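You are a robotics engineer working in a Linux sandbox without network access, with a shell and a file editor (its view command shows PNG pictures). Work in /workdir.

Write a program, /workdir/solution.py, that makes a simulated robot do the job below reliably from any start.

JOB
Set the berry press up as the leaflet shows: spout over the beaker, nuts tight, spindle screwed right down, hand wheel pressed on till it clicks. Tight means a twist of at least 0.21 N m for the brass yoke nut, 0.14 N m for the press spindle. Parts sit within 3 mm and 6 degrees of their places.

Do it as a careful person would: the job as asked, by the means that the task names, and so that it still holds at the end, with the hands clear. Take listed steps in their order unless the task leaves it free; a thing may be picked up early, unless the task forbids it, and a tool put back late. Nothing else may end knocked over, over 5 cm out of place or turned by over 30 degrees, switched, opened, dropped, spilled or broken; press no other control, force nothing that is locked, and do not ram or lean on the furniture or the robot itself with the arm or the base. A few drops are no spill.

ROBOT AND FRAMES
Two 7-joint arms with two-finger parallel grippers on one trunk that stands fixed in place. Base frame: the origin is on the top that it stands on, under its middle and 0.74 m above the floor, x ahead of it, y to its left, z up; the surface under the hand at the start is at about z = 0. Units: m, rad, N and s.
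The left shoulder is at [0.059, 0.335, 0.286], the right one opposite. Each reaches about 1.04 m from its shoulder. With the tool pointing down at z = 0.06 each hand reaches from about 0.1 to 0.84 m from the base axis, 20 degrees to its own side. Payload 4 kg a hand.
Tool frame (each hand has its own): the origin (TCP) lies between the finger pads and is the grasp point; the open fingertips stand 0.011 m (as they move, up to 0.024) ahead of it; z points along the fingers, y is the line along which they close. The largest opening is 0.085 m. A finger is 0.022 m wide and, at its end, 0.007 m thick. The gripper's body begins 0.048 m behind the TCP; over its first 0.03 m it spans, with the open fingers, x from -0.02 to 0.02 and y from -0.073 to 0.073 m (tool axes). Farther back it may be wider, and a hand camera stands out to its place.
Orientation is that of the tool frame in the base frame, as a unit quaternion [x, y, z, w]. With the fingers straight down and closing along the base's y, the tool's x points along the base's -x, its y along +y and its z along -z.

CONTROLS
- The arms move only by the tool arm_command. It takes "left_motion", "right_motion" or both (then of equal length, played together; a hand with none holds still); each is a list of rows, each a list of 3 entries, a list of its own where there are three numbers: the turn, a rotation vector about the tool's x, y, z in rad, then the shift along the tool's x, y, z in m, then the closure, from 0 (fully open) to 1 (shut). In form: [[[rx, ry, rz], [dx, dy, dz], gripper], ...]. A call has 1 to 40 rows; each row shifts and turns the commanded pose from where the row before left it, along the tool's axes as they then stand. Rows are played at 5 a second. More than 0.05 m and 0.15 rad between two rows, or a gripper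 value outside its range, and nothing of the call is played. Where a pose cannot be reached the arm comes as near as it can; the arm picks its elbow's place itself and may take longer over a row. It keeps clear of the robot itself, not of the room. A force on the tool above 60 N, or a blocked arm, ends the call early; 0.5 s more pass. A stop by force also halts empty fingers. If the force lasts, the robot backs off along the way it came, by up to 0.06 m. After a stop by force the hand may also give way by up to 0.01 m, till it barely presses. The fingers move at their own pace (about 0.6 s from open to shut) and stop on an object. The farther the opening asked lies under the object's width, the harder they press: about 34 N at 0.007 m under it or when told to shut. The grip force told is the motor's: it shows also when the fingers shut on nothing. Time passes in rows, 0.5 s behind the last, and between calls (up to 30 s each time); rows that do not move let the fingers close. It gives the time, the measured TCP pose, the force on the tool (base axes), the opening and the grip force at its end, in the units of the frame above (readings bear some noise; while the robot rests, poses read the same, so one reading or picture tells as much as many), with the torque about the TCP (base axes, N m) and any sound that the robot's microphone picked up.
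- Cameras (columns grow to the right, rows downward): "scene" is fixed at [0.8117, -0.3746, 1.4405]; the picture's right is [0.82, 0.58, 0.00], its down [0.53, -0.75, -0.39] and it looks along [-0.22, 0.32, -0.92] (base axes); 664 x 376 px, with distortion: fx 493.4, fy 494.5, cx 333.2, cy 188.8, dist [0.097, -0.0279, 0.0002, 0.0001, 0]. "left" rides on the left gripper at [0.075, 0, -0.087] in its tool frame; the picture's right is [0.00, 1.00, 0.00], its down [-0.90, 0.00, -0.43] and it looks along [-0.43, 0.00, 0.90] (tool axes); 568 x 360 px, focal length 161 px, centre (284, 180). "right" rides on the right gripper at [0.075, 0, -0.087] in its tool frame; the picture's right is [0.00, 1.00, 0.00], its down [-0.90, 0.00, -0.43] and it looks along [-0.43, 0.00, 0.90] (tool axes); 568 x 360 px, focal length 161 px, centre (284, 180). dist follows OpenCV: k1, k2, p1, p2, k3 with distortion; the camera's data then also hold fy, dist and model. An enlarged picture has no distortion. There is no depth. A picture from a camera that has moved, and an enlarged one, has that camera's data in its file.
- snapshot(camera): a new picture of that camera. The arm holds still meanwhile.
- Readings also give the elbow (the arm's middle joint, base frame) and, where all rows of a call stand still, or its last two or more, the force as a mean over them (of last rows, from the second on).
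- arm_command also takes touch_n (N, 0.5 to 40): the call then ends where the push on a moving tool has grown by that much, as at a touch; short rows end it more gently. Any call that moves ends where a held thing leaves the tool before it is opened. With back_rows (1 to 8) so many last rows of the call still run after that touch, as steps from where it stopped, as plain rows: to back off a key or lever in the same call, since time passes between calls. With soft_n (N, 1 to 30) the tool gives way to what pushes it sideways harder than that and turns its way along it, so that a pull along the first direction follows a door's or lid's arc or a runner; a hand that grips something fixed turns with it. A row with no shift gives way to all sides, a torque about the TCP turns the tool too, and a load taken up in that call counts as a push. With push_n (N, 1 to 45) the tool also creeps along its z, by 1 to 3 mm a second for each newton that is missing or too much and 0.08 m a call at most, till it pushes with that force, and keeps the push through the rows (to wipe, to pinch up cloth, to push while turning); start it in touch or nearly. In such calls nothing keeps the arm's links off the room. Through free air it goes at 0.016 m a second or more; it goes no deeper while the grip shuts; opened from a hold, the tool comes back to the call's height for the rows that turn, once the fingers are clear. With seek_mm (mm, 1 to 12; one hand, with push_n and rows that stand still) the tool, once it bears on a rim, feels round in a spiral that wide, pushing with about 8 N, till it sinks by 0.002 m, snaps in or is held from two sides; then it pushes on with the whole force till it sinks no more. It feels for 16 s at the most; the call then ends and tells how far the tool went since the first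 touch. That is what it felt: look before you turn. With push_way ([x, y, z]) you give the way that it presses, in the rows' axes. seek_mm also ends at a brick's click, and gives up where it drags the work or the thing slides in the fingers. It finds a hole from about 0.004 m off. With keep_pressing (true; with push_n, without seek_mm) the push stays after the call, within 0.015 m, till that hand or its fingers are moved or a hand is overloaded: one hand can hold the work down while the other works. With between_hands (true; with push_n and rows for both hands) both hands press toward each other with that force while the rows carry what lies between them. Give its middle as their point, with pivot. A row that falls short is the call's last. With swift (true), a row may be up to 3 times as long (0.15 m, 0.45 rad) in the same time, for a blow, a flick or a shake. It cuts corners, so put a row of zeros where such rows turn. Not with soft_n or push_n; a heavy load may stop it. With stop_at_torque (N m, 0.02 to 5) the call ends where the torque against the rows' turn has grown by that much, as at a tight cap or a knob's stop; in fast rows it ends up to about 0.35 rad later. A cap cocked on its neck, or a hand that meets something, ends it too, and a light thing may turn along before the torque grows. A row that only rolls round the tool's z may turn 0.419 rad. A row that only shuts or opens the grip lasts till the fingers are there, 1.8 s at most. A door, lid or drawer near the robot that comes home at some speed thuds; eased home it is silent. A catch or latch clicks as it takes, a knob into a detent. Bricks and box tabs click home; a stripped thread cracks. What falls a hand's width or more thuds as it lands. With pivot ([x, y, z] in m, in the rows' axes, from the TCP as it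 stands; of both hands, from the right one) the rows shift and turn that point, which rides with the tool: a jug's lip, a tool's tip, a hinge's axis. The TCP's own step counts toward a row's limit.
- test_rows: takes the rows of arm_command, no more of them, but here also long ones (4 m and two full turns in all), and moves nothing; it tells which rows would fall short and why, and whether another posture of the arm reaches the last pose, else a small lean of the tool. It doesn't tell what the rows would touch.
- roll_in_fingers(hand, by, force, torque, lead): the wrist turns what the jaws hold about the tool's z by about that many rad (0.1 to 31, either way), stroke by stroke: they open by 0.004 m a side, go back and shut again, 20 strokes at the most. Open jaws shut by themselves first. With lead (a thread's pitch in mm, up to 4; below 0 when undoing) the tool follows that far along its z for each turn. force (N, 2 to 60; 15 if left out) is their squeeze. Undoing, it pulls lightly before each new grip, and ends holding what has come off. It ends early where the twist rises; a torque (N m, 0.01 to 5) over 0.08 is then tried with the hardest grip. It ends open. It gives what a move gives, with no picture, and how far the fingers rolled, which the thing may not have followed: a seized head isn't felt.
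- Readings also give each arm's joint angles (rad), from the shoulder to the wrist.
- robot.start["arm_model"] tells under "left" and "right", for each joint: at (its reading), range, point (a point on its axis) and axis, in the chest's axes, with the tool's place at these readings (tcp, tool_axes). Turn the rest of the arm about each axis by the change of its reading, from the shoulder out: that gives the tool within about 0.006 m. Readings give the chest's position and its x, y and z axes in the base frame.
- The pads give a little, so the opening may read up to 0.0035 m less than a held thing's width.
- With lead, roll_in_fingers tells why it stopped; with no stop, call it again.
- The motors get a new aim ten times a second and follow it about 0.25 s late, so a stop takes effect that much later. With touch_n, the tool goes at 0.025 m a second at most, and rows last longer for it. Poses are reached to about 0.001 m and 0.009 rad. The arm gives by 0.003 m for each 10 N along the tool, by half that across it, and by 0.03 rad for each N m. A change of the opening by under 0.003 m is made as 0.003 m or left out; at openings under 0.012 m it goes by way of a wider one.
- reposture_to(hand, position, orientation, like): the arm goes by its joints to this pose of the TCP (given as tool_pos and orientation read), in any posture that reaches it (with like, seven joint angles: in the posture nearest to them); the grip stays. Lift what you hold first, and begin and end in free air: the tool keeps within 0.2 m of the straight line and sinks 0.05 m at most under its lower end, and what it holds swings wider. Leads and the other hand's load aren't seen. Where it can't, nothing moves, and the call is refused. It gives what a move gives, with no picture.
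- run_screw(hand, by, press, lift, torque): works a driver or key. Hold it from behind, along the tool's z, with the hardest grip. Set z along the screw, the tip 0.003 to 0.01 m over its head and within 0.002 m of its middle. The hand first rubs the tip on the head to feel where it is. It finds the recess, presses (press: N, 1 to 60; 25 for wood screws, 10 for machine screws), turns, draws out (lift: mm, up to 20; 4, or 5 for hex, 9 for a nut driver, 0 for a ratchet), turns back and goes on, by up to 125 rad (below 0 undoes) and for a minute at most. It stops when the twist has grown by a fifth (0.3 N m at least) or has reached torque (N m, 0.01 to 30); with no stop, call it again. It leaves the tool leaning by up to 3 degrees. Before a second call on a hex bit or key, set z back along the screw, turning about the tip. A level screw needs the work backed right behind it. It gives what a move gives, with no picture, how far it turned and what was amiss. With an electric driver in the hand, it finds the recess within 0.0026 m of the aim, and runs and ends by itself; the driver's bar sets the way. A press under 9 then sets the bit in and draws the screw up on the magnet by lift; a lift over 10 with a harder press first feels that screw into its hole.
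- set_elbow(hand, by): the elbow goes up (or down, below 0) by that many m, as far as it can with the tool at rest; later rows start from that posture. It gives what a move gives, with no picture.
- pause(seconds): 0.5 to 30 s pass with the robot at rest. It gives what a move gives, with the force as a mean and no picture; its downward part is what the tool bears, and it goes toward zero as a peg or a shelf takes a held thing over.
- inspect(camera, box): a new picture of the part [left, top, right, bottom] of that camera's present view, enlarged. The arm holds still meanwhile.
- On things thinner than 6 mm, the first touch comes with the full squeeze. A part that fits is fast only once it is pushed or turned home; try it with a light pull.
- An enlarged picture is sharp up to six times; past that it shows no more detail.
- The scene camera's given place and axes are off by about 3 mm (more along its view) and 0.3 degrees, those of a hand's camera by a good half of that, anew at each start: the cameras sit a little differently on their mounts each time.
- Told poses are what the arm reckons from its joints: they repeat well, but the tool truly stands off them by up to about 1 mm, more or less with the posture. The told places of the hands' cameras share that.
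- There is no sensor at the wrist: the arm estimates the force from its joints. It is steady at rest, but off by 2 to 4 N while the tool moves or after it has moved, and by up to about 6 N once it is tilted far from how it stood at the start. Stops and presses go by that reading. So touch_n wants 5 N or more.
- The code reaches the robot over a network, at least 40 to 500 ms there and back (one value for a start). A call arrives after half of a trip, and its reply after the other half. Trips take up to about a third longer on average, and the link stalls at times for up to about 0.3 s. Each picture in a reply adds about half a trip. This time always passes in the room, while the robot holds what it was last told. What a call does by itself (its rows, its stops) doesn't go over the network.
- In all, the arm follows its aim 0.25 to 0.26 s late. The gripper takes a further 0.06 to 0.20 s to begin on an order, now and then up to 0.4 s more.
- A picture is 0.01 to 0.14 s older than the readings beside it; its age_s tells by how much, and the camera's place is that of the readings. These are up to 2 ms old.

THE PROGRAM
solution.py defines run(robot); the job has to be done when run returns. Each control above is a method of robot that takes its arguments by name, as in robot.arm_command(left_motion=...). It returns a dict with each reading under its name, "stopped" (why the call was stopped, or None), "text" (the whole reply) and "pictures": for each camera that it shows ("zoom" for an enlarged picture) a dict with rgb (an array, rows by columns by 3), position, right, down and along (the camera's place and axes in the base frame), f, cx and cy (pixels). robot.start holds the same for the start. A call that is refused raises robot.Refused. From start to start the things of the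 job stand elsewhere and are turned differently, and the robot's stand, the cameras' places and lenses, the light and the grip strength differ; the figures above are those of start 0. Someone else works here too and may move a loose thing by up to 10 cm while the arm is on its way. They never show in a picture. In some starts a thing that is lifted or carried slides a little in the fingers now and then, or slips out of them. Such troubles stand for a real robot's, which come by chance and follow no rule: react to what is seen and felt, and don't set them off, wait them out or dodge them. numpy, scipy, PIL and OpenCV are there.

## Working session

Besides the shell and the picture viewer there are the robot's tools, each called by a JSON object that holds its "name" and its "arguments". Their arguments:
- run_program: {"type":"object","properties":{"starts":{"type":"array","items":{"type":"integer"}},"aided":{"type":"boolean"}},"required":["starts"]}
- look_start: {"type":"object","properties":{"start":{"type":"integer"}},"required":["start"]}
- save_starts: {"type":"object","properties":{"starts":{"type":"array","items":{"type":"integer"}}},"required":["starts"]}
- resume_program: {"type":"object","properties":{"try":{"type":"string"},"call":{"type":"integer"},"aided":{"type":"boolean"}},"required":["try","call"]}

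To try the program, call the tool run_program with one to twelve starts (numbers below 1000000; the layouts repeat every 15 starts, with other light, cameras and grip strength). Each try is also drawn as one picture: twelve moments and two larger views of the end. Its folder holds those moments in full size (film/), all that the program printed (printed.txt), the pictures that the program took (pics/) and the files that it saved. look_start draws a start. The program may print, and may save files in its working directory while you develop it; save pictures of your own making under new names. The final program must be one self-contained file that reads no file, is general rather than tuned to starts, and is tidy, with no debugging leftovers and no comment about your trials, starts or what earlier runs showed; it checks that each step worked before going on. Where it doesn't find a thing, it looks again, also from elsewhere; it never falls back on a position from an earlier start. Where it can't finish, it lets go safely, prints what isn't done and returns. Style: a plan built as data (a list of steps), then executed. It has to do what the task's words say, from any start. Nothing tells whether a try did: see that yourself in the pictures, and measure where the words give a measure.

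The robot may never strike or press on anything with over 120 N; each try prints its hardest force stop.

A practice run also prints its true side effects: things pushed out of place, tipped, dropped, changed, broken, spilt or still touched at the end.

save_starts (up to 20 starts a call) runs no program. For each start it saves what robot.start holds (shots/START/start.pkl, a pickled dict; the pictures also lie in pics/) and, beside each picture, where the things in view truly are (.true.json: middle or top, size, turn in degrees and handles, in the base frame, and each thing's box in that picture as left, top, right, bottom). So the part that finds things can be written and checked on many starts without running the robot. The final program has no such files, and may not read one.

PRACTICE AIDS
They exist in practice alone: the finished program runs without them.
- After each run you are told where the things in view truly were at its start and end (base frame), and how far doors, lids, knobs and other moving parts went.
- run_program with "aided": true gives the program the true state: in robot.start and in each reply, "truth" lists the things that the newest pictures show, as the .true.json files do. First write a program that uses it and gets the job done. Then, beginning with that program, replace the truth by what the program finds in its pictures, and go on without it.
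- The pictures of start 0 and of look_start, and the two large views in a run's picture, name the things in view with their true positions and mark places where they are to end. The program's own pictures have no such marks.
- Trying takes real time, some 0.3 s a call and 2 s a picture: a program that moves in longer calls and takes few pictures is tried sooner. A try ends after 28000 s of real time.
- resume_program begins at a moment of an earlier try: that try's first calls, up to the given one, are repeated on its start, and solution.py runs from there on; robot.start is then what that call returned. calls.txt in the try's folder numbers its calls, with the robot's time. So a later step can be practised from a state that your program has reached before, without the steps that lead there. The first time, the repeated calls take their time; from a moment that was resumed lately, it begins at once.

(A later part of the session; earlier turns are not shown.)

{"name": "run_program", "arguments": {"starts": [70,71,72,73,74,75,76,77,78,79,80,82], "aided": true}}

```text
start 70: the program ran to its end; ended at 1169 s after 427 calls; force stops 0; side effects: none; picture: runs/028_start70/film.png
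truly, at the start (base frame, m): berry press frame middle [0.514, -0.025, 0.116], turned 4.0 degrees; juice beaker middle [0.349, -0.14, 0.028], turned -137.0 degrees; juice pan middle [0.221, -0.022, 0.016], turned 86.0 degrees; currant basket middle [0.618, -0.205, 0.038], turned -20.0 degrees; press plate middle [0.774, -0.167, 0.014], turned 32.0 degrees; pressure block middle [0.53, 0.133, 0.015], turned 95.0 degrees; press yoke middle [0.219, 0.109, 0.011], turned 2.0 degrees; brass yoke nut middle [0.485, -0.163, 0.009], turned -136.0 degrees; brass yoke nut middle [0.371, -0.054, 0.009], turned 167.0 degrees; press spindle middle [0.673, 0.062, 0.015], turned -47.0 degrees; black hand wheel middle [0.925, 0.043, 0.014], turned -74.0 degrees; press leaflet middle [0.462, 0.296, 0.133], turned 1.0 degrees; spindle holder middle [0.713, 0.112, 0.02], turned -32.0 degrees
truly, at the end (base frame, m): berry press frame middle [0.514, -0.025, 0.116], turned 4.0 degrees; juice beaker middle [0.519, -0.078, 0.042], turned -148.0 degrees; juice pan middle [0.513, -0.003, 0.094], turned 3.0 degrees; currant basket middle [0.512, 0.01, 0.127], turned -16.0 degrees; press plate middle [0.513, 0.01, 0.153], turned 51.0 degrees; pressure block middle [0.513, 0.009, 0.166], turned 84.0 degrees; press yoke middle [0.512, 0.009, 0.211], turned 4.0 degrees; brass yoke nut middle [0.434, 0.005, 0.224], turned -125.0 degrees; brass yoke nut middle [0.59, 0.015, 0.224], turned -140.0 degrees; press spindle middle [0.512, 0.009, 0.231], turned -70.0 degrees; black hand wheel middle [0.512, 0.009, 0.276], turned -100.0 degrees; press leaflet middle [0.462, 0.296, 0.133], turned 1.0 degrees

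start 71: the program ran to its end; ended at 1324 s after 489 calls; force stops 0; side effects: none; picture: runs/028_start71/film.png
truly, at the start (base frame, m): berry press frame middle [0.587, 0.118, 0.116], turned -90.0 degrees; juice beaker middle [0.776, 0.212, 0.028], turned 15.0 degrees; juice pan middle [0.854, 0.01, 0.016], turned -73.0 degrees; currant basket middle [0.326, 0.092, 0.038], turned -174.0 degrees; press plate middle [0.163, 0.169, 0.014], turned 144.0 degrees; pressure block middle [0.155, -0.003, 0.015], turned 170.0 degrees; press yoke middle [0.665, -0.13, 0.011], turned -3.0 degrees; brass yoke nut middle [0.728, 0.087, 0.009], turned 65.0 degrees; brass yoke nut middle [0.646, -0.038, 0.009], turned 124.0 degrees; press spindle middle [0.461, 0.005, 0.011], turned -6.0 degrees; black hand wheel middle [0.193, -0.105, 0.014], turned -20.0 degrees; press leaflet middle [0.506, -0.321, 0.133], turned 180.0 degrees; spindle holder middle [0.37, -0.1, 0.02], turned 180.0 degrees
truly, at the end (base frame, m): berry press frame middle [0.587, 0.118, 0.116], turned -90.0 degrees; juice beaker middle [0.533, 0.119, 0.042], turned 15.0 degrees; juice pan middle [0.609, 0.118, 0.094], turned -90.0 degrees; currant basket middle [0.622, 0.118, 0.127], turned -171.0 degrees; press plate middle [0.623, 0.119, 0.153], turned 54.0 degrees; pressure block middle [0.623, 0.119, 0.166], turned -144.0 degrees; press yoke middle [0.622, 0.119, 0.211], turned -90.0 degrees; brass yoke nut middle [0.622, 0.196, 0.224], turned 83.0 degrees; brass yoke nut middle [0.622, 0.04, 0.224], turned 98.0 degrees; press spindle middle [0.622, 0.119, 0.231], turned -81.0 degrees; black hand wheel middle [0.622, 0.119, 0.276], turned 40.0 degrees; press leaflet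 middle [0.506, -0.321, 0.133], turned 180.0 degrees; spindle holder middle [0.37, -0.1, 0.02], turned 180.0 degrees
1   the juice pan is not where it was seen
1   the juice pan is not where it was seen

start 72: the program ran to its end; ended at 1068 s after 384 calls; force stops 0; side effects: none; picture: runs/028_start72/film.png
truly, at the start (base frame, m): berry press frame middle [0.352, -0.144, 0.116], turned -39.0 degrees; juice beaker middle [0.167, -0.268, 0.028], turned 127.0 degrees; juice pan middle [0.105, 0.126, 0.016], turned -50.0 degrees; currant basket middle [0.503, -0.321, 0.038], turned -67.0 degrees; press plate middle [0.621, -0.483, 0.014], turned -53.0 degrees; pressure block middle [0.348, -0.378, 0.015], turned -94.0 degrees; press yoke middle [0.355, 0.261, 0.011], turned 77.0 degrees; brass yoke nut middle [0.18, -0.16, 0.009], turned -137.0 degrees; brass yoke nut middle [0.448, -0.016, 0.009], turned 117.0 degrees; press spindle middle [0.628, -0.181, 0.011], turned 169.0 degrees; black hand wheel middle [0.71, -0.346, 0.014], turned -125.0 degrees; press leaflet middle [0.612, 0.036, 0.133], turned -46.0 degrees; spindle holder middle [0.552, -0.198, 0.02], turned -45.0 degrees
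truly, at the end (base frame, m): berry press frame middle [0.352, -0.144, 0.116], turned -39.0 degrees; juice beaker middle [0.32, -0.185, 0.042], turned 44.0 degrees; juice pan middle [0.366, -0.127, 0.094], turned -39.0 degrees; currant basket middle [0.374, -0.117, 0.127], turned -61.0 degrees; press plate middle [0.374, -0.116, 0.153], turned -2.0 degrees; pressure block middle [0.375, -0.117, 0.166], turned -43.0 degrees; press yoke middle [0.374, -0.117, 0.211], turned 141.0 degrees; brass yoke nut middle [0.313, -0.068, 0.224], turned -153.0 degrees; brass yoke nut middle [0.435, -0.165, 0.224], turned 28.0 degrees; press spindle middle [0.374, -0.117, 0.231], turned -40.0 degrees; black hand wheel middle [0.374, -0.117, 0.276], turned -88.0 degrees; press leaflet middle [0.612, 0.036, 0.133], turned -46.0 degrees
1   the juice pan does not seem to sit in its place

start 73: the program ran to its end; ended at 401 s after 237 calls; force stops 0; side effects: berry nut is still touched; picture: runs/028_start73/film.png
truly, at the start (base frame, m): berry press frame middle [0.492, 0.064, 0.116], turned 98.0 degrees; juice beaker middle [0.427, -0.214, 0.028], turned 61.0 degrees; juice pan middle [0.183, -0.104, 0.016], turned 172.0 degrees; currant basket middle [0.707, 0.0, 0.038], turned 178.0 degrees; press plate middle [0.672, -0.213, 0.014], turned 161.0 degrees; pressure block middle [0.842, 0.13, 0.015], turned 121.0 degrees; press yoke middle [0.184, 0.237, 0.011], turned -96.0 degrees; brass yoke nut middle [0.354, -0.012, 0.009], turned 176.0 degrees; brass yoke nut middle [0.354, 0.096, 0.009], turned 158.0 degrees; press spindle middle [0.731, 0.095, 0.015], turned -50.0 degrees; black hand wheel middle [0.846, -0.01, 0.014], turned 171.0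 degrees; press leaflet middle [0.486, 0.316, 0.133], turned 0.0 degrees
truly, at the end (base frame, m): berry press frame middle [0.491, 0.065, 0.116], turned 98.0 degrees; juice beaker middle [0.543, 0.071, 0.042], turned 69.0 degrees; juice pan middle [0.47, 0.061, 0.094], turned 99.0 degrees; currant basket middle [0.457, 0.06, 0.127], turned 78.0 degrees; press plate middle [0.456, 0.059, 0.153], turned -175.0 degrees; pressure block middle [0.457, 0.06, 0.166], turned 114.0 degrees; press yoke middle [0.457, 0.06, 0.211], turned -82.0 degrees; brass yoke nut middle [0.445, 0.137, 0.231], turned 46.0 degrees; brass yoke nut middle [0.354, 0.096, 0.009], turned 158.0 degrees; press spindle middle [0.731, 0.095, 0.015], turned -50.0 degrees; black hand wheel middle [0.846, -0.01, 0.014], turned 171.0 degrees; press leaflet middle [0.486, 0.316, 0.133], turned 0.0 degrees; spindle holder middle [0.68, 0.1, 0.02], turned 0.0 degrees
7   the left arm met something on its way: stopped in row 3 (left hand): the arm was blocked (upper arm on something outside); the commanded pose is now the measured one
7   the left arm has no free route
7   the left arm has no free route
7   the left arm has no free route
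7   the left arm has no free route
7   the left arm has no free route
7   the left arm has no free route
7   the left arm has no free route
7 stopped: 8 attempts failed
7 could not bring the hands clear: the left arm has no free route

start 74: the program ran to its end; ended at 13 s after 3 calls; force stops 0; side effects: none; picture: runs/028_start74/film.png
truly, at the start (base frame, m): berry press frame middle [0.49, 0.015, 0.116], turned 180.0 degrees; juice beaker middle [0.628, 0.083, 0.028], turned 177.0 degrees; juice pan middle [0.866, -0.005, 0.016], turned -80.0 degrees; currant basket middle [0.302, 0.104, 0.038], turned -8.0 degrees; press plate middle [0.134, 0.088, 0.014], turned -28.0 degrees; pressure block middle [0.147, -0.006, 0.015], turned 175.0 degrees; press yoke middle [0.637, -0.149, 0.011], turned -8.0 degrees; brass yoke nut middle [0.646, -0.062, 0.009], turned 139.0 degrees; brass yoke nut middle [0.437, -0.133, 0.009], turned 72.0 degrees; press spindle middle [0.293, -0.102, 0.018], turned 29.0 degrees; black hand wheel middle [0.184, -0.188, 0.014], turned -146.0 degrees; press leaflet middle [0.482, -0.316, 0.133], turned 179.0 degrees; spindle holder middle [0.32, -0.1, 0.02], turned -180.0 degrees
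truly, at the end (base frame, m): berry press frame middle [0.49, 0.015, 0.116], turned 180.0 degrees; juice beaker middle [0.628, 0.083, 0.028], turned 177.0 degrees; juice pan middle [0.866, -0.005, 0.016], turned -80.0 degrees; currant basket middle [0.302, 0.104, 0.038], turned -8.0 degrees; press plate middle [0.134, 0.088, 0.014], turned -28.0 degrees; pressure block middle [0.147, -0.006, 0.015], turned 175.0 degrees; press yoke middle [0.637, -0.149, 0.011], turned -8.0 degrees; brass yoke nut middle [0.646, -0.062, 0.009], turned 139.0 degrees; brass yoke nut middle [0.437, -0.133, 0.009], turned 72.0 degrees; press spindle middle [0.293, -0.102, 0.018], turned 29.0 degrees; black hand wheel middle [0.184, -0.188, 0.014], turned -146.0 degrees; press leaflet middle [0.482, -0.316, 0.133], turned 179.0 degrees; spindle holder middle [0.32, -0.1, 0.02], turned -180.0 degrees
None stopped: the right arm has no free route
None could not bring the hands clear: the right arm has no free route

start 75: the program ran to its end; ended at 1186 s after 407 calls; force stops 0; side effects: none; picture: runs/028_start75/film.png
truly, at the start (base frame, m): berry press frame middle [0.516, -0.018, 0.116], turned -1.0 degrees; juice beaker middle [0.255, -0.109, 0.028], turned -170.0 degrees; juice pan middle [0.214, 0.044, 0.016], turned -167.0 degrees; currant basket middle [0.486, -0.195, 0.038], turned 44.0 degrees; press plate middle [0.645, -0.179, 0.014], turned -62.0 degrees; pressure block middle [0.535, 0.131, 0.015], turned -34.0 degrees; press yoke middle [0.2, 0.251, 0.011], turned 5.0 degrees; brass yoke nut middle [0.361, -0.004, 0.009], turned -129.0 degrees; brass yoke nut middle [0.437, 0.119, 0.009], turned -179.0 degrees; press spindle middle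 [0.72, 0.145, 0.011], turned -117.0 degrees; black hand wheel middle [0.929, 0.08, 0.014], turned -128.0 degrees; press leaflet middle [0.548, 0.319, 0.133], turned 0.0 degrees; spindle holder middle [0.744, 0.039, 0.02], turned 1.0 degrees
truly, at the end (base frame, m): berry press frame middle [0.516, -0.018, 0.116], turned -1.0 degrees; juice beaker middle [0.515, -0.072, 0.042], turned 174.0 degrees; juice pan middle [0.517, 0.004, 0.094], turned -1.0 degrees; currant basket middle [0.518, 0.018, 0.127], turned 42.0 degrees; press plate middle [0.518, 0.018, 0.153], turned -48.0 degrees; pressure block middle [0.518, 0.017, 0.166], turned -35.0 degrees; press yoke middle [0.517, 0.018, 0.211], turned -1.0 degrees; brass yoke nut middle [0.595, 0.015, 0.224], turned -49.0 degrees; brass yoke nut middle [0.439, 0.018, 0.224], turned 111.0 degrees; press spindle middle [0.517, 0.018, 0.231], turned 36.0 degrees; black hand wheel middle [0.517, 0.018, 0.276], turned -144.0 degrees; press leaflet middle [0.548, 0.319, 0.133], turned 0.0 degrees

start 76: the program ran to its end; ended at 1248 s after 468 calls; force stops 0; side effects: none; picture: runs/028_start76/film.png
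truly, at the start (base frame, m): berry press frame middle [0.486, 0.031, 0.116], turned -177.0 degrees; juice beaker middle [0.567, -0.13, 0.028], turned 42.0 degrees; juice pan middle [0.18, -0.139, 0.016], turned -36.0 degrees; currant basket middle [0.517, -0.233, 0.038], turned 87.0 degrees; press plate middle [0.681, -0.274, 0.014], turned 3.0 degrees; pressure block middle [0.741, -0.153, 0.015], turned -91.0 degrees; press yoke middle [0.161, 0.125, 0.011], turned -8.0 degrees; brass yoke nut middle [0.372, -0.122, 0.009], turned -55.0 degrees; brass yoke nut middle [0.334, 0.037, 0.009], turned -179.0 degrees; press spindle middle [0.728, 0.094, 0.015], turned 176.0 degrees; black hand wheel middle [0.918, 0.1, 0.014], turned -165.0 degrees; press leaflet middle [0.51, 0.308, 0.133], turned 0.0 degrees
truly, at the end (base frame, m): berry press frame middle [0.486, 0.031, 0.116], turned -177.0 degrees; juice beaker middle [0.483, 0.084, 0.042], turned 89.0 degrees; juice pan middle [0.487, 0.01, 0.094], turned -177.0 degrees; currant basket middle [0.487, -0.003, 0.127], turned 90.0 degrees; press plate middle [0.487, -0.004, 0.153], turned 51.0 degrees; pressure block middle [0.486, -0.004, 0.166], turned -56.0 degrees; press yoke middle [0.488, -0.004, 0.211], turned 3.0 degrees; brass yoke nut middle [0.409, -0.008, 0.224], turned -63.0 degrees; brass yoke nut middle [0.565, 0.0, 0.224], turned 69.0 degrees; press spindle middle [0.488, -0.004, 0.231], turned -155.0 degrees; black hand wheel middle [0.488, -0.004, 0.276], turned 169.0 degrees; press leaflet middle [0.51, 0.308, 0.133], turned 0.0 degrees
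10   the spindle slipped out of the fingers

start 77: the program ran to its end; ended at 1174 s after 427 calls; force stops 0; side effects: none; picture: runs/028_start77/film.png
truly, at the start (base frame, m): berry press frame middle [0.464, 0.054, 0.116], turned -174.0 degrees; juice beaker middle [0.714, 0.082, 0.028], turned -34.0 degrees; juice pan middle [0.859, -0.075, 0.016], turned -172.0 degrees; currant basket middle [0.384, 0.222, 0.038], turned 111.0 degrees; press plate middle [0.068, 0.106, 0.014], turned -86.0 degrees; pressure block middle [0.175, 0.025, 0.015], turned -43.0 degrees; press yoke middle [0.58, -0.116, 0.011], turned 2.0 degrees; brass yoke nut middle [0.634, 0.106, 0.009], turned 5.0 degrees; brass yoke nut middle [0.667, 0.008, 0.009], turned 60.0 degrees; press spindle middle [0.261, -0.006, 0.011], turned 150.0 degrees; black hand wheel middle [0.162, -0.189, 0.014], turned 83.0 degrees; press leaflet middle [0.498, -0.3, 0.133], turned -179.0 degrees; spindle holder middle [0.32, -0.1, 0.02], turned 180.0 degrees
truly, at the end (base frame, m): berry press frame middle [0.464, 0.054, 0.116], turned -174.0 degrees; juice beaker middle [0.459, 0.107, 0.042], turned -89.0 degrees; juice pan middle [0.466, 0.032, 0.094], turned -174.0 degrees; currant basket middle [0.468, 0.02, 0.127], turned 57.0 degrees; press plate middle [0.467, 0.02, 0.153], turned -170.0 degrees; pressure block middle [0.467, 0.02, 0.166], turned -84.0 degrees; press yoke middle [0.467, 0.019, 0.211], turned 6.0 degrees; brass yoke nut middle [0.39, 0.012, 0.224], turned -44.0 degrees; brass yoke nut middle [0.545, 0.027, 0.224], turned 71.0 degrees; press spindle middle [0.467, 0.019, 0.231], turned 124.0 degrees; black hand wheel middle [0.467, 0.019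, 0.276], turned 177.0 degrees; press leaflet middle [0.498, -0.3, 0.133], turned -179.0 degrees; spindle holder middle [0.32, -0.1, 0.02], turned 180.0 degrees
3   the press plate is not where it was seen

start 78: the program ran to its end; ended at 1168 s after 437 calls; force stops 0; side effects: none; picture: runs/028_start78/film.png
truly, at the start (base frame, m): berry press frame middle [0.59, 0.015, 0.116], turned 180.0 degrees; juice beaker middle [0.817, 0.038, 0.028], turned -162.0 degrees; juice pan middle [0.938, -0.008, 0.016], turned -11.0 degrees; currant basket middle [0.373, 0.063, 0.038], turned -84.0 degrees; press plate middle [0.501, 0.185, 0.014], turned 106.0 degrees; pressure block middle [0.28, 0.121, 0.015], turned 76.0 degrees; press yoke middle [0.597, -0.157, 0.011], turned -160.0 degrees; brass yoke nut middle [0.722, 0.092, 0.009], turned 6.0 degrees; brass yoke nut middle [0.761, -0.136, 0.009], turned 107.0 degrees; press spindle middle [0.385, -0.159, 0.011], turned 94.0 degrees; black hand wheel middle [0.266, -0.188, 0.014], turned 91.0 degrees; press leaflet middle [0.59, -0.321, 0.133], turned 179.0 degrees; spindle holder middle [0.42, -0.1, 0.02], turned 180.0 degrees
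truly, at the end (base frame, m): berry press frame middle [0.59, 0.015, 0.116], turned 180.0 degrees; juice beaker middle [0.59, 0.067, 0.042], turned 153.0 degrees; juice pan middle [0.59, -0.007, 0.094], turned 180.0 degrees; currant basket middle [0.59, -0.021, 0.127], turned -129.0 degrees; press plate middle [0.59, -0.02, 0.153], turned 76.0 degrees; pressure block middle [0.591, -0.019, 0.166], turned 45.0 degrees; press yoke middle [0.59, -0.02, 0.211], turned 180.0 degrees; brass yoke nut middle [0.668, -0.02, 0.224], turned -18.0 degrees; brass yoke nut middle [0.512, -0.02, 0.224], turned 83.0 degrees; press spindle middle [0.59, -0.02, 0.231], turned 29.0 degrees; black hand wheel middle [0.59, -0.02, 0.276], turned 136.0 degrees; press leaflet middle [0.59, -0.321, 0.133], turned 179.0 degrees; spindle holder middle [0.42, -0.1, 0.02], turned 180.0 degrees

start 79: the program ran to its end; ended at 1263 s after 404 calls; force stops 0; side effects: none; picture: runs/028_start79/film.png
truly, at the start (base frame, m): berry press frame middle [0.427, -0.058, 0.116], turned -101.0 degrees; juice beaker middle [0.205, -0.002, 0.028], turned -65.0 degrees; juice pan middle [0.354, 0.276, 0.016], turned -102.0 degrees; currant basket middle [0.189, -0.197, 0.038], turned -137.0 degrees; press plate middle [0.212, -0.347, 0.014], turned -143.0 degrees; pressure block middle [0.393, -0.366, 0.015], turned -90.0 degrees; press yoke middle [0.603, 0.257, 0.011], turned 117.0 degrees; brass yoke nut middle [0.289, 0.041, 0.009], turned 95.0 degrees; brass yoke nut middle [0.443, 0.122, 0.009], turned -39.0 degrees; press spindle middle [0.488, -0.263, 0.015], turned -44.0 degrees; black hand wheel middle [0.534, -0.4, 0.014], turned -83.0 degrees; spindle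 holder middle [0.45, -0.23, 0.02], turned -90.0 degrees; press leaflet middle [0.669, -0.093, 0.133], turned -88.0 degrees
truly, at the end (base frame, m): berry press frame middle [0.427, -0.058, 0.116], turned -101.0 degrees; juice beaker middle [0.375, -0.048, 0.042], turned -15.0 degrees; juice pan middle [0.449, -0.062, 0.094], turned -100.0 degrees; currant basket middle [0.461, -0.064, 0.127], turned -147.0 degrees; press plate middle [0.462, -0.064, 0.153], turned -109.0 degrees; pressure block middle [0.462, -0.064, 0.166], turned -40.0 degrees; press yoke middle [0.462, -0.065, 0.211], turned 80.0 degrees; brass yoke nut middle [0.476, 0.012, 0.224], turned 89.0 degrees; brass yoke nut middle [0.447, -0.141, 0.224], turned -91.0 degrees; press spindle middle [0.462, -0.065, 0.231], turned 64.0 degrees; black hand wheel middle [0.462, -0.065, 0.276], turned -33.0 degrees

start 80: the program ran to its end; ended at 1154 s after 417 calls; force stops 0; side effects: none; picture: runs/028_start80/film.png
truly, at the start (base frame, m): berry press frame middle [0.49, -0.044, 0.116], turned -3.0 degrees; juice beaker middle [0.387, -0.198, 0.028], turned 132.0 degrees; juice pan middle [0.217, 0.038, 0.016], turned 175.0 degrees; currant basket middle [0.718, -0.102, 0.038], turned -85.0 degrees; press plate middle [0.749, -0.224, 0.014], turned -144.0 degrees; pressure block middle [0.556, 0.12, 0.015], turned 71.0 degrees; press yoke middle [0.275, 0.151, 0.011], turned -3.0 degrees; brass yoke nut middle [0.342, 0.002, 0.009], turned 111.0 degrees; brass yoke nut middle [0.411, 0.121, 0.009], turned 71.0 degrees; press spindle middle [0.716, -0.011, 0.01], turned -95.0 degrees; black hand wheel middle [0.796, 0.124, 0.014], turned -162.0 degrees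; press leaflet middle [0.44, 0.311, 0.133], turned 2.0 degrees; spindle holder middle [0.68, 0.1, 0.02], turned 0.0 degrees
truly, at the end (base frame, m): berry press frame middle [0.49, -0.044, 0.116], turned -3.0 degrees; juice beaker middle [0.486, -0.096, 0.042], turned 114.0 degrees; juice pan middle [0.49, -0.022, 0.094], turned -4.0 degrees; currant basket middle [0.492, -0.009, 0.127], turned -132.0 degrees; press plate middle [0.492, -0.01, 0.153], turned -132.0 degrees; pressure block middle [0.492, -0.01, 0.166], turned 38.0 degrees; press yoke middle [0.492, -0.009, 0.211], turned -3.0 degrees; brass yoke nut middle [0.413, -0.005, 0.224], turned -20.0 degrees; brass yoke nut middle [0.569, -0.013, 0.224], turned -13.0 degrees; press spindle middle [0.492, -0.009, 0.231], turned 72.0 degrees; black hand wheel middle [0.492, -0.009, 0.276], turned 180.0 degrees; press leaflet middle [0.44, 0.311, 0.133], turned 2.0 degrees

start 82: the program ran to its end; ended at 1202 s after 419 calls; force stops 0; side effects: none; picture: runs/028_start82/film.png
truly, at the start (base frame, m): berry press frame middle [0.515, -0.11, 0.116], turned 95.0 degrees; juice beaker middle [0.287, -0.109, 0.028], turned 149.0 degrees; juice pan middle [0.137, -0.042, 0.016], turned 166.0 degrees; currant basket middle [0.477, 0.099, 0.038], turned 46.0 degrees; press plate middle [0.75, -0.2, 0.014], turned -157.0 degrees; pressure block middle [0.82, -0.097, 0.015], turned -67.0 degrees; press yoke middle [0.308, 0.152, 0.011], turned 0.0 degrees; brass yoke nut middle [0.362, 0.098, 0.009], turned -81.0 degrees; brass yoke nut middle [0.255, 0.019, 0.009], turned 165.0 degrees; press spindle middle [0.725, 0.061, 0.017], turned 169.0 degrees; black hand wheel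 middle [0.909, 0.06, 0.014], turned 93.0 degrees; press leaflet middle [0.543, 0.3, 0.133], turned 3.0 degrees; spindle holder middle [0.707, 0.026, 0.02], turned 15.0 degrees
truly, at the end (base frame, m): berry press frame middle [0.515, -0.11, 0.116], turned 95.0 degrees; juice beaker middle [0.568, -0.105, 0.042], turned 123.0 degrees; juice pan middle [0.494, -0.111, 0.094], turned 98.0 degrees; currant basket middle [0.482, -0.113, 0.127], turned 14.0 degrees; press plate middle [0.481, -0.114, 0.153], turned -120.0 degrees; pressure block middle [0.481, -0.114, 0.166], turned -46.0 degrees; press yoke middle [0.48, -0.113, 0.211], turned -85.0 degrees; brass yoke nut middle [0.474, -0.035, 0.224], turned -130.0 degrees; brass yoke nut middle [0.487, -0.19, 0.224], turned 101.0 degrees; press spindle middle [0.48, -0.113, 0.231], turned -131.0 degrees; black hand wheel middle [0.48, -0.113, 0.276], turned 64.0 degrees; press leaflet middle [0.543, 0.3, 0.133], turned 3.0 degrees
```

```bash
cd /workdir && ls && wc -l src/*
```

```text
dev
pics
runs
shots
solution.py
src
start0
  138 src/a_geometry.py
  226 src/b_vision.py
  320 src/c_parts.py
  345 src/d_arm.py
  178 src/e_survey.py
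  218 src/f_room.py
  133 src/g_measure.py
  286 src/h_job.py
  192 src/i_plan.py
 2036 total
```

```bash
cd /workdir && cat src/d_arm.py
```

```text
# ---------------------------------------------------------------------------------------------
# One arm: its reach, its outline, its moves and its camera
# ---------------------------------------------------------------------------------------------

UPPER_ARM, FOREARM, HAND_LENGTH = 0.4208, 0.3143, 0.3095
ELBOW = 0.076
FULL_OPENING = 0.0851
LENS = rigid([0.075, 0, -0.087, 0, -0.4445, 0]) @ at(yaw=np.pi / 2)
WIDE_BOX = [70, 0, 498, 271]
TOUCH = 6.0


def hand_boxes(opening):
    """Corners of boxes (tool frame) round what the hand hides from its own camera."""
    tip, half = fingertip(opening), opening / 2
    boxes = [(np.array([-0.04, -0.04, -0.15]), np.array([0.03, 0.04, -0.055]))]
    for wide, y0, y1, z0, z1 in ((0.012, half - 0.001, half + 0.013, tip - 0.04, tip + 0.001),
                                 (0.020, half - 0.006, half + 0.032, tip - 0.06, tip - 0.037),
                                 (0.020, 0.0, 0.07, -0.09, tip - 0.055)):
        boxes.append((np.array([-wide, y0, z0]), np.array([wide, y1, z1])))
        boxes.append((np.array([-wide, -y1, z0]), np.array([wide, -y0, z1])))
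    return boxes


def hand_balls(opening):
    """Balls (tool frame: x, y, z, radius) that fill the hand and its camera."""
    tip, half = fingertip(opening), opening / 2
    finger = [(x, half + radius, tip - back, radius) for x in (-0.0075, 0, 0.0075)
              for back, radius in ((0.0035, 0.0035), (0.011, 0.004), (0.02, 0.005), (0.03, 0.006))]
    finger += [(0, half + 0.011, tip - 0.044, 0.016), (0, half + 0.018, tip - 0.056, 0.016),
               (0, 0.034 + 0.55 * half, -0.06, 0.017), (0, 0.052 + 0.1 * half, -0.085, 0.015)]
    body = [(0, 0, -z, 0.039) for z in np.arange(0.085, 0.33, 0.03)]
    body += [(0.083, 0, -0.095, 0.024), (0.055, 0, -0.11, 0.016), (-0.04, 0, -0.088, 0.02)]
    body += [(0.06, y, -0.14, 0.025) for y in (-0.028, 0, 0.028)]
    finger = np.array(finger)
    return np.vstack([finger, finger * [1, -1, 1, 1], body])


def finger_edges(eye):
    """Edge points (tool frame) of the open fingers' pads."""
    edges = []
    for side in (1, -1):
        face = [[0.0119, side * y, z] for y, z in ((0.0435, 0.006), (0.0489, 0.006), (0.0489, -0.0273), (0.0435, -0.0273))]
        edges += [stroke(a, b, count) for a, b, count in zip(face, face[1:] + face[:1], (5, 12, 5, 12))]
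        edges.append(stroke([-0.0101, side * 0.0426, 0.006], [-0.0101, side * 0.0426, -0.0273]))
    return np.vstack(edges)


def placed(poses, balls):
    """Balls given in the frame(s) of poses, in the outer frame."""
    centres = carry(poses, balls[:, :3])
    return np.concatenate([centres, np.broadcast_to(balls[:, 3:], centres.shape[:-1] + (1,))], -1)


def link_balls(shoulder, elbows, wrists):
    """Balls along the upper arm and the forearm, with larger ones at the elbow and the wrist."""
    elbows, wrists = elbows[..., None, :], wrists[..., None, :]
    centres = np.concatenate([shoulder + np.linspace(0.45, 1, 6)[:, None] * (elbows - shoulder),
                              elbows + np.linspace(0.15, 1, 7)[:, None] * (wrists - elbows)], -2)
    radii = np.array([0.052] * 4 + [0.062, ELBOW, 0.062] + [0.052] * 5 + [0.058])
    return np.concatenate([centres, np.broadcast_to(radii[:, None], centres.shape[:-1] + (1,))], -1)


def tool_pose(stances):
    """Pose(s) from stances: x, y, z, the lean about two level axes that turn with the tool, and its heading."""
    stances = np.asarray(stances, float)
    return rigid(stances * [1, 1, 1, 0, 0, 1]) @ rigid(stances * [0, 0, 0, 1, 1, 0]) @ DOWN


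def between(stances, step=0.02, turn=0.1, eased=False):
    """Stances along the straight legs from each stance to the next, the first one left out."""
    legs = []
    for start, end in zip(stances, stances[1:]):
        way = end - start
        count = max(norm(way[:3]) / step, (norm(way[3:5]) + abs(way[5])) / turn, 1)
        pace = np.ones(int(np.ceil(count)))
        if eased:
            pace = np.r_[0.4, pace, 0.4]
        legs.append(start + np.cumsum(pace)[:, None] / pace.sum() * way)
    return np.vstack(legs)


class Chain:
    """An arm's joints, to foresee where the robot will put its elbow."""

    def __init__(self, model, chest):
        self.zero, self.limits = np.array(model["at"]), np.array(model["range"])
        self.points, self.axes = carry(chest, model["point"]), np.array(model["axis"]) @ chest[:3, :3].T
        self.tool = chest @ frame_from(*model["tool_axes"], model["tcp"])
        self.twists = np.zeros((7, 4, 4))
        self.twists[:, :3, :3] = np.cross(np.eye(3), self.axes[:, None])
        self.twists[:, :3, 3] = np.cross(self.points, self.axes)

    def place(self, angles):
        """The tool's pose, a point on each joint's axis, and how the tool moves with each joint."""
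        change = (angles - self.zero)[:, None, None]
        turns = np.eye(4) + np.sin(change) * self.twists + (1 - np.cos(change)) * (self.twists @ self.twists)
        links = np.array(list(itertools.accumulate(turns, np.matmul)))
        tool, points = links[-1] @ self.tool, carry(links, self.points[:, None])[:, 0]
        axes = (links[:, :3, :3] @ self.axes[..., None])[..., 0]
        return tool, points, np.vstack([np.cross(axes, tool[:3, 3] - points).T, axes.T])

    def slack(self, angles):
        return np.minimum(angles - self.limits[:, 0], self.limits[:, 1] - angles).min()

    def track(self, angles, poses):
        """Follow the poses with the least joint motion: angles, elbows and wrists; None beyond the arm's range."""
        found, least = [], min(0.04, self.slack(angles) - 0.03)
        for pose in poses:
            for _ in range(2):
                tool, points, slopes = self.place(angles)
                error = np.r_[pose[:3, 3] - tool[:3, 3], np.cross(tool[:3, :3].T, pose[:3, :3].T).sum(0) / 2]
                angles = angles + slopes.T @ np.linalg.solve(slopes @ slopes.T + 1e-4 * np.eye(6), error)
            if self.slack(angles) < least or norm(error[:3]) > 0.015:
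                return None
            found.append((angles, points[3], points[5]))
        return [np.array(column) for column in zip(*found)]

    def swings(self, angles):
        """The angles and the elbow's place as the elbow swings to either side with the tool at rest."""
        pose, points, _ = self.place(angles)
        yield angles, points[3]
        for side, now in ((1, angles), (-1, angles)):
            for _ in range(16):
                slopes = self.place(now)[2]
                free = np.linalg.svd(slopes)[2][-1]
                tracked = self.track(now + 0.08 * side * free * np.sign(np.linalg.det([*slopes, free])), [pose])
                if tracked is None:
                    break
                now = tracked[0][0]
                yield now, tracked[1][0]


class Arm:
    def __init__(self, robot, readings, name):
        self.robot, self.readings, self.name = robot, readings, name
        self.side = 1 if name == "left" else -1
        self.shoulder = np.array([0.059, 0.33 * self.side, 0.286])
        self.chain = Chain(readings["arm_model"][name], frame_from(*readings["chest axes"], readings["chest position"]))
        self.lens = LENS
        self.closure = 0.0
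        self.rest = None
        self.load = self.grip = self.held = None

    # What it reads

    def reading(self, name):
        return np.asarray(self.readings[f"{self.name}_{name}"], float)

    @property
    def pose(self):
        return frame_from(*Rotation.from_quat(self.reading("orientation")).as_matrix().T, self.reading("tool_pos"))

    @property
    def opening(self):
        return float(self.reading("opening"))

    @property
    def angles(self):
        return self.reading("joint angles")

    def holds(self):
        return abs(self.opening - self.grip.width) < 0.004 and self.opening > self.grip.width / 2

    def body(self):
        """The arm as a thing that is in the other arm's way."""
        tool, points, _ = self.chain.place(self.angles)
        hand = carry(tool, [[0.02, 0, -0.13], [0, 0, -0.04]])
        rods = [rod(points[1], points[3], 0.06), rod(points[3], points[5], 0.06), rod(points[5], hand[0], 0.055),
                rod(*hand, 0.09)]
        return Thing(Kind("arm", 9.0, 9.0, rods), np.eye(4))

    # What it can reach

    def wrist(self, poses):
        return poses[..., :3, 3] - HAND_LENGTH * poses[..., :3, 2]

    def bearing(self, poses):
        way = self.wrist(poses) - self.shoulder
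        return np.arctan2(way[..., 1], way[..., 0])

    def elbow(self, poses):
        """Where the elbow is when it is at its highest."""
        way = self.wrist(poses) - self.shoulder
        length = norm(way, axis=-1, keepdims=True)
        over = UP - way[..., 2:] * way / length ** 2
        ahead = np.minimum((UPPER_ARM ** 2 - FOREARM ** 2 + length ** 2) / (2 * length), UPPER_ARM)
        return (self.shoulder + ahead * way / length
                + np.sqrt(UPPER_ARM ** 2 - ahead ** 2) * over / norm(over, axis=-1, keepdims=True))

    def stance(self, poses, heading=None):
        """The stance(s) of pose(s), with the heading nearest to the one given, or to an untwisted wrist."""
        upright = poses[..., 2, :3] * [1, -1, -1]
        sine = np.hypot(upright[..., 0], upright[..., 1]) + 1e-12
        stances = np.zeros(poses.shape[:-2] + (6,))
        stances[..., 3:5] = upright[..., [1, 0]] * [1, -1] * (np.arctan2(sine, upright[..., 2]) / sine)[..., None]
        middle = self.bearing(poses) if heading is None else heading
        stances[..., 5] = middle + wrap(yaw_of(poses @ DOWN @ rigid(-stances)) - middle)
        stances[..., :3] = poses[..., :3, 3]
        return stances

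    def present(self):
        return self.stance(self.pose, self.bearing(self.pose) - self.side * self.angles[6])

    def twist(self, stances):
        return stances[..., 5] - self.bearing(tool_pose(stances))

    def ease(self, stances):
        """How far the arm is from its limits at each stance, in about metres; below 0 is out of reach."""
        poses = tool_pose(stances)
        way = self.wrist(poses) - self.shoulder
        forearm = self.wrist(poses) - self.elbow(poses)
        bend = np.arccos(np.clip((forearm * poses[..., :3, 2]).sum(-1) / norm(forearm, axis=-1), -1, 1))
        length = norm(way, axis=-1)
        return np.min([0.727 - length, length - 0.265, norm(way[..., :2], axis=-1) - 0.13, 0.2 * (1.98 - bend),
                       0.1 * (2.7 - abs(self.twist(stances)))], axis=0)

    def within_reach(self, stance):
        """The stance, leaned about the TCP by as little as brings it into reach."""
        pose = tool_pose(stance)
        leans = np.array(sorted(span(0.35, 0.025), key=abs))
        swing = at(*stance[:3], self.bearing(pose))
        stances = self.stance(swing @ rigid(lattice(ry=leans)) @ inverse(swing) @ pose, stance[5])
        return stances[np.minimum(self.ease(stances), 0.004).argmax()]

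    def rows(self, stances):
        poses = np.concatenate([[self.pose], tool_pose(stances)])
        steps = inverse(poses[:-1]) @ poses[1:]
        return [[turn.tolist(), step[:3, 3].tolist(), self.closure] for turn, step in zip(turn_of(steps), steps)]

    def can_follow(self, stances):
        """Whether the robot's own check lets the arm go through these stances."""
        path = between([self.present(), *stances], step=0.12, turn=0.4)[:40]
        try:
            return "every row is in reach" in self.robot.test_rows(**{f"{self.name}_motion": self.rows(path)})
        except self.robot.Refused:
            return False

    # How it moves

    def call(self, control, **arguments):
        """Use one of the robot's controls, and keep track of the load."""
        try:
            reply = getattr(self.robot, control)(**arguments)
        except self.robot.Refused as refusal:
            raise Trouble(f"{control} was refused: {refusal}") from refusal
        self.readings.update(reply)
        if self.load:
            self.load.pose = self.pose @ self.held
            if not self.holds() or "left the tool" in (reply.get("stopped") or ""):
                thing, self.load = self.load, None
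                thing.pose = level(thing.pose, 0.0)
                raise Lost(f"the {thing.kind.name} slipped out of the fingers")
        return reply

    def play(self, rows, **options):
        for first in range(0, len(rows), 40):
            reply = self.call("arm_command", **{f"{self.name}_motion": rows[first:first + 40]}, **options)
            if reply["stopped"]:
                break
        return reply

    def still(self, count=1):
        return [[[0, 0, 0], [0, 0, 0], self.closure]] * count

    def follow(self, stances, step=0.04, slack=0.003, short=0.005, **options):
        """Go through the stances in free air, and mend what is left over at the end if it is more than slack."""
        goal = tool_pose(stances[-1])
        path = between([self.present(), *stances], step, 0.14, eased=True)
        for _ in range(4):
            for piece in np.array_split(path, (len(path) + 38) // 39):
                stopped = self.play(self.rows(piece) + self.still(), **options)["stopped"]
                if stopped:
                    raise Lost(f"the {self.name} arm met something on its way: {stopped}")
            error = inverse(self.pose) @ goal
            left_over = norm(error[:3, 3]) + 0.08 * norm(turn_of(error))
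            if left_over < slack or left_over > 0.03:
                break
            path = between([self.present(), stances[-1]], 0.01, 0.05)
        if left_over > short:
            raise Trouble(f"the {self.name} arm fell short")

    def glide(self, pose, step=0.02, **options):
        """Go straight to a pose near by."""
        self.follow([self.stance(pose, self.present()[5])], step, **options)

    def withdraw(self, pose, step=0.015):
        """Go straight to a pose near by, leaning as far as the reach asks."""
        self.follow([self.within_reach(self.stance(pose, self.present()[5]))], step, short=0.03)

    def sink(self, depth, force=TOUCH, step=0.0015):
        """Go straight down by depth at most; tells whether something was touched on the way."""
        count = int(np.ceil(depth / step))
        row = [[0, 0, 0], (self.pose[2, :3] * -depth / count).tolist(), self.closure]
        return bool(self.play([row] * count, touch_n=force)["stopped"])

    def bear_down(self, force, rows=8, **options):
        return self.play(self.still(rows), push_n=force, push_way=(-self.pose[2, :3]).tolist(), **options)

    def set_fingers(self, opening, wait=True):
        self.closure = float(np.clip(1 - opening / FULL_OPENING, 0, 1))
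        if wait:
            self.play(self.still(2))

    def reposture(self, angles):
        """Swing the elbow, so that the tool stands as before with these joint angles."""
        if norm(angles - self.angles) > 0.05:
            self.call("reposture_to", hand=self.name, position=self.reading("tool_pos").tolist(),
                      orientation=self.reading("orientation").tolist(), like=angles.tolist())

    # What it sees

    def calibrate(self, picture):
        """Find where the camera sits on the hand, from a picture of the open fingers."""
        steps = span(0.006, 0.001)
        shift, support = fit_edges([View(picture, np.eye(4))], finger_edges, lambda x: [inverse(LENS @ rigid(x))],
                                   [0.003] * 3 + [0] * 3, lattice(x=steps, y=steps, z=steps), 0.001)
        if support > 0.7:
            self.lens = LENS @ rigid(shift)
        return support > 0.7

    def view(self, picture, screens=()):
        return View(picture, self.pose @ self.lens, self.pose, self.opening, screens)

    def would_see(self, poses, points):
        """Which share of the points the camera would see past the hand and its load, at each pose of the tool."""
        blank = {"rgb": np.zeros((360, 568, 3)), "f": 170.0, "cx": 284, "cy": 180}
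        view = View(blank, self.lens, np.eye(4), self.opening, [Thing(self.load.kind, self.held)])
        seen = carry(inverse(poses @ self.lens), points)
        return view.shows(seen.reshape(-1, 3)).reshape(seen.shape[:2]).mean(1)

    def look(self, points=None, margin=0.0, screens=()):
        """An enlarged picture that holds the points (base frame) with a margin round them, or a wide one."""
        box = WIDE_BOX
        if points is not None:
            seen = carry(inverse(self.pose @ self.lens), points)
            spots = np.array([284, 180]) + 161.1 * seen[:, :2] / np.maximum(seen[:, 2:], 0.01)
            border = 161.1 * 1.3 * margin / max(seen[:, 2].mean(), 0.01)
            low, high = spots.min(0) - border, spots.max(0) + border
            half = np.clip(max((high - low) / [568, 360]), 1 / 6, 0.9) * np.array([284, 180])
            middle = np.clip((low + high) / 2, half, [568, 360] - half)
            box = [int(round(v)) for v in (*(middle - half), *(middle + half))]
        return self.view(self.call("inspect", camera=self.name, box=box)["pictures"]["zoom"], screens)
```

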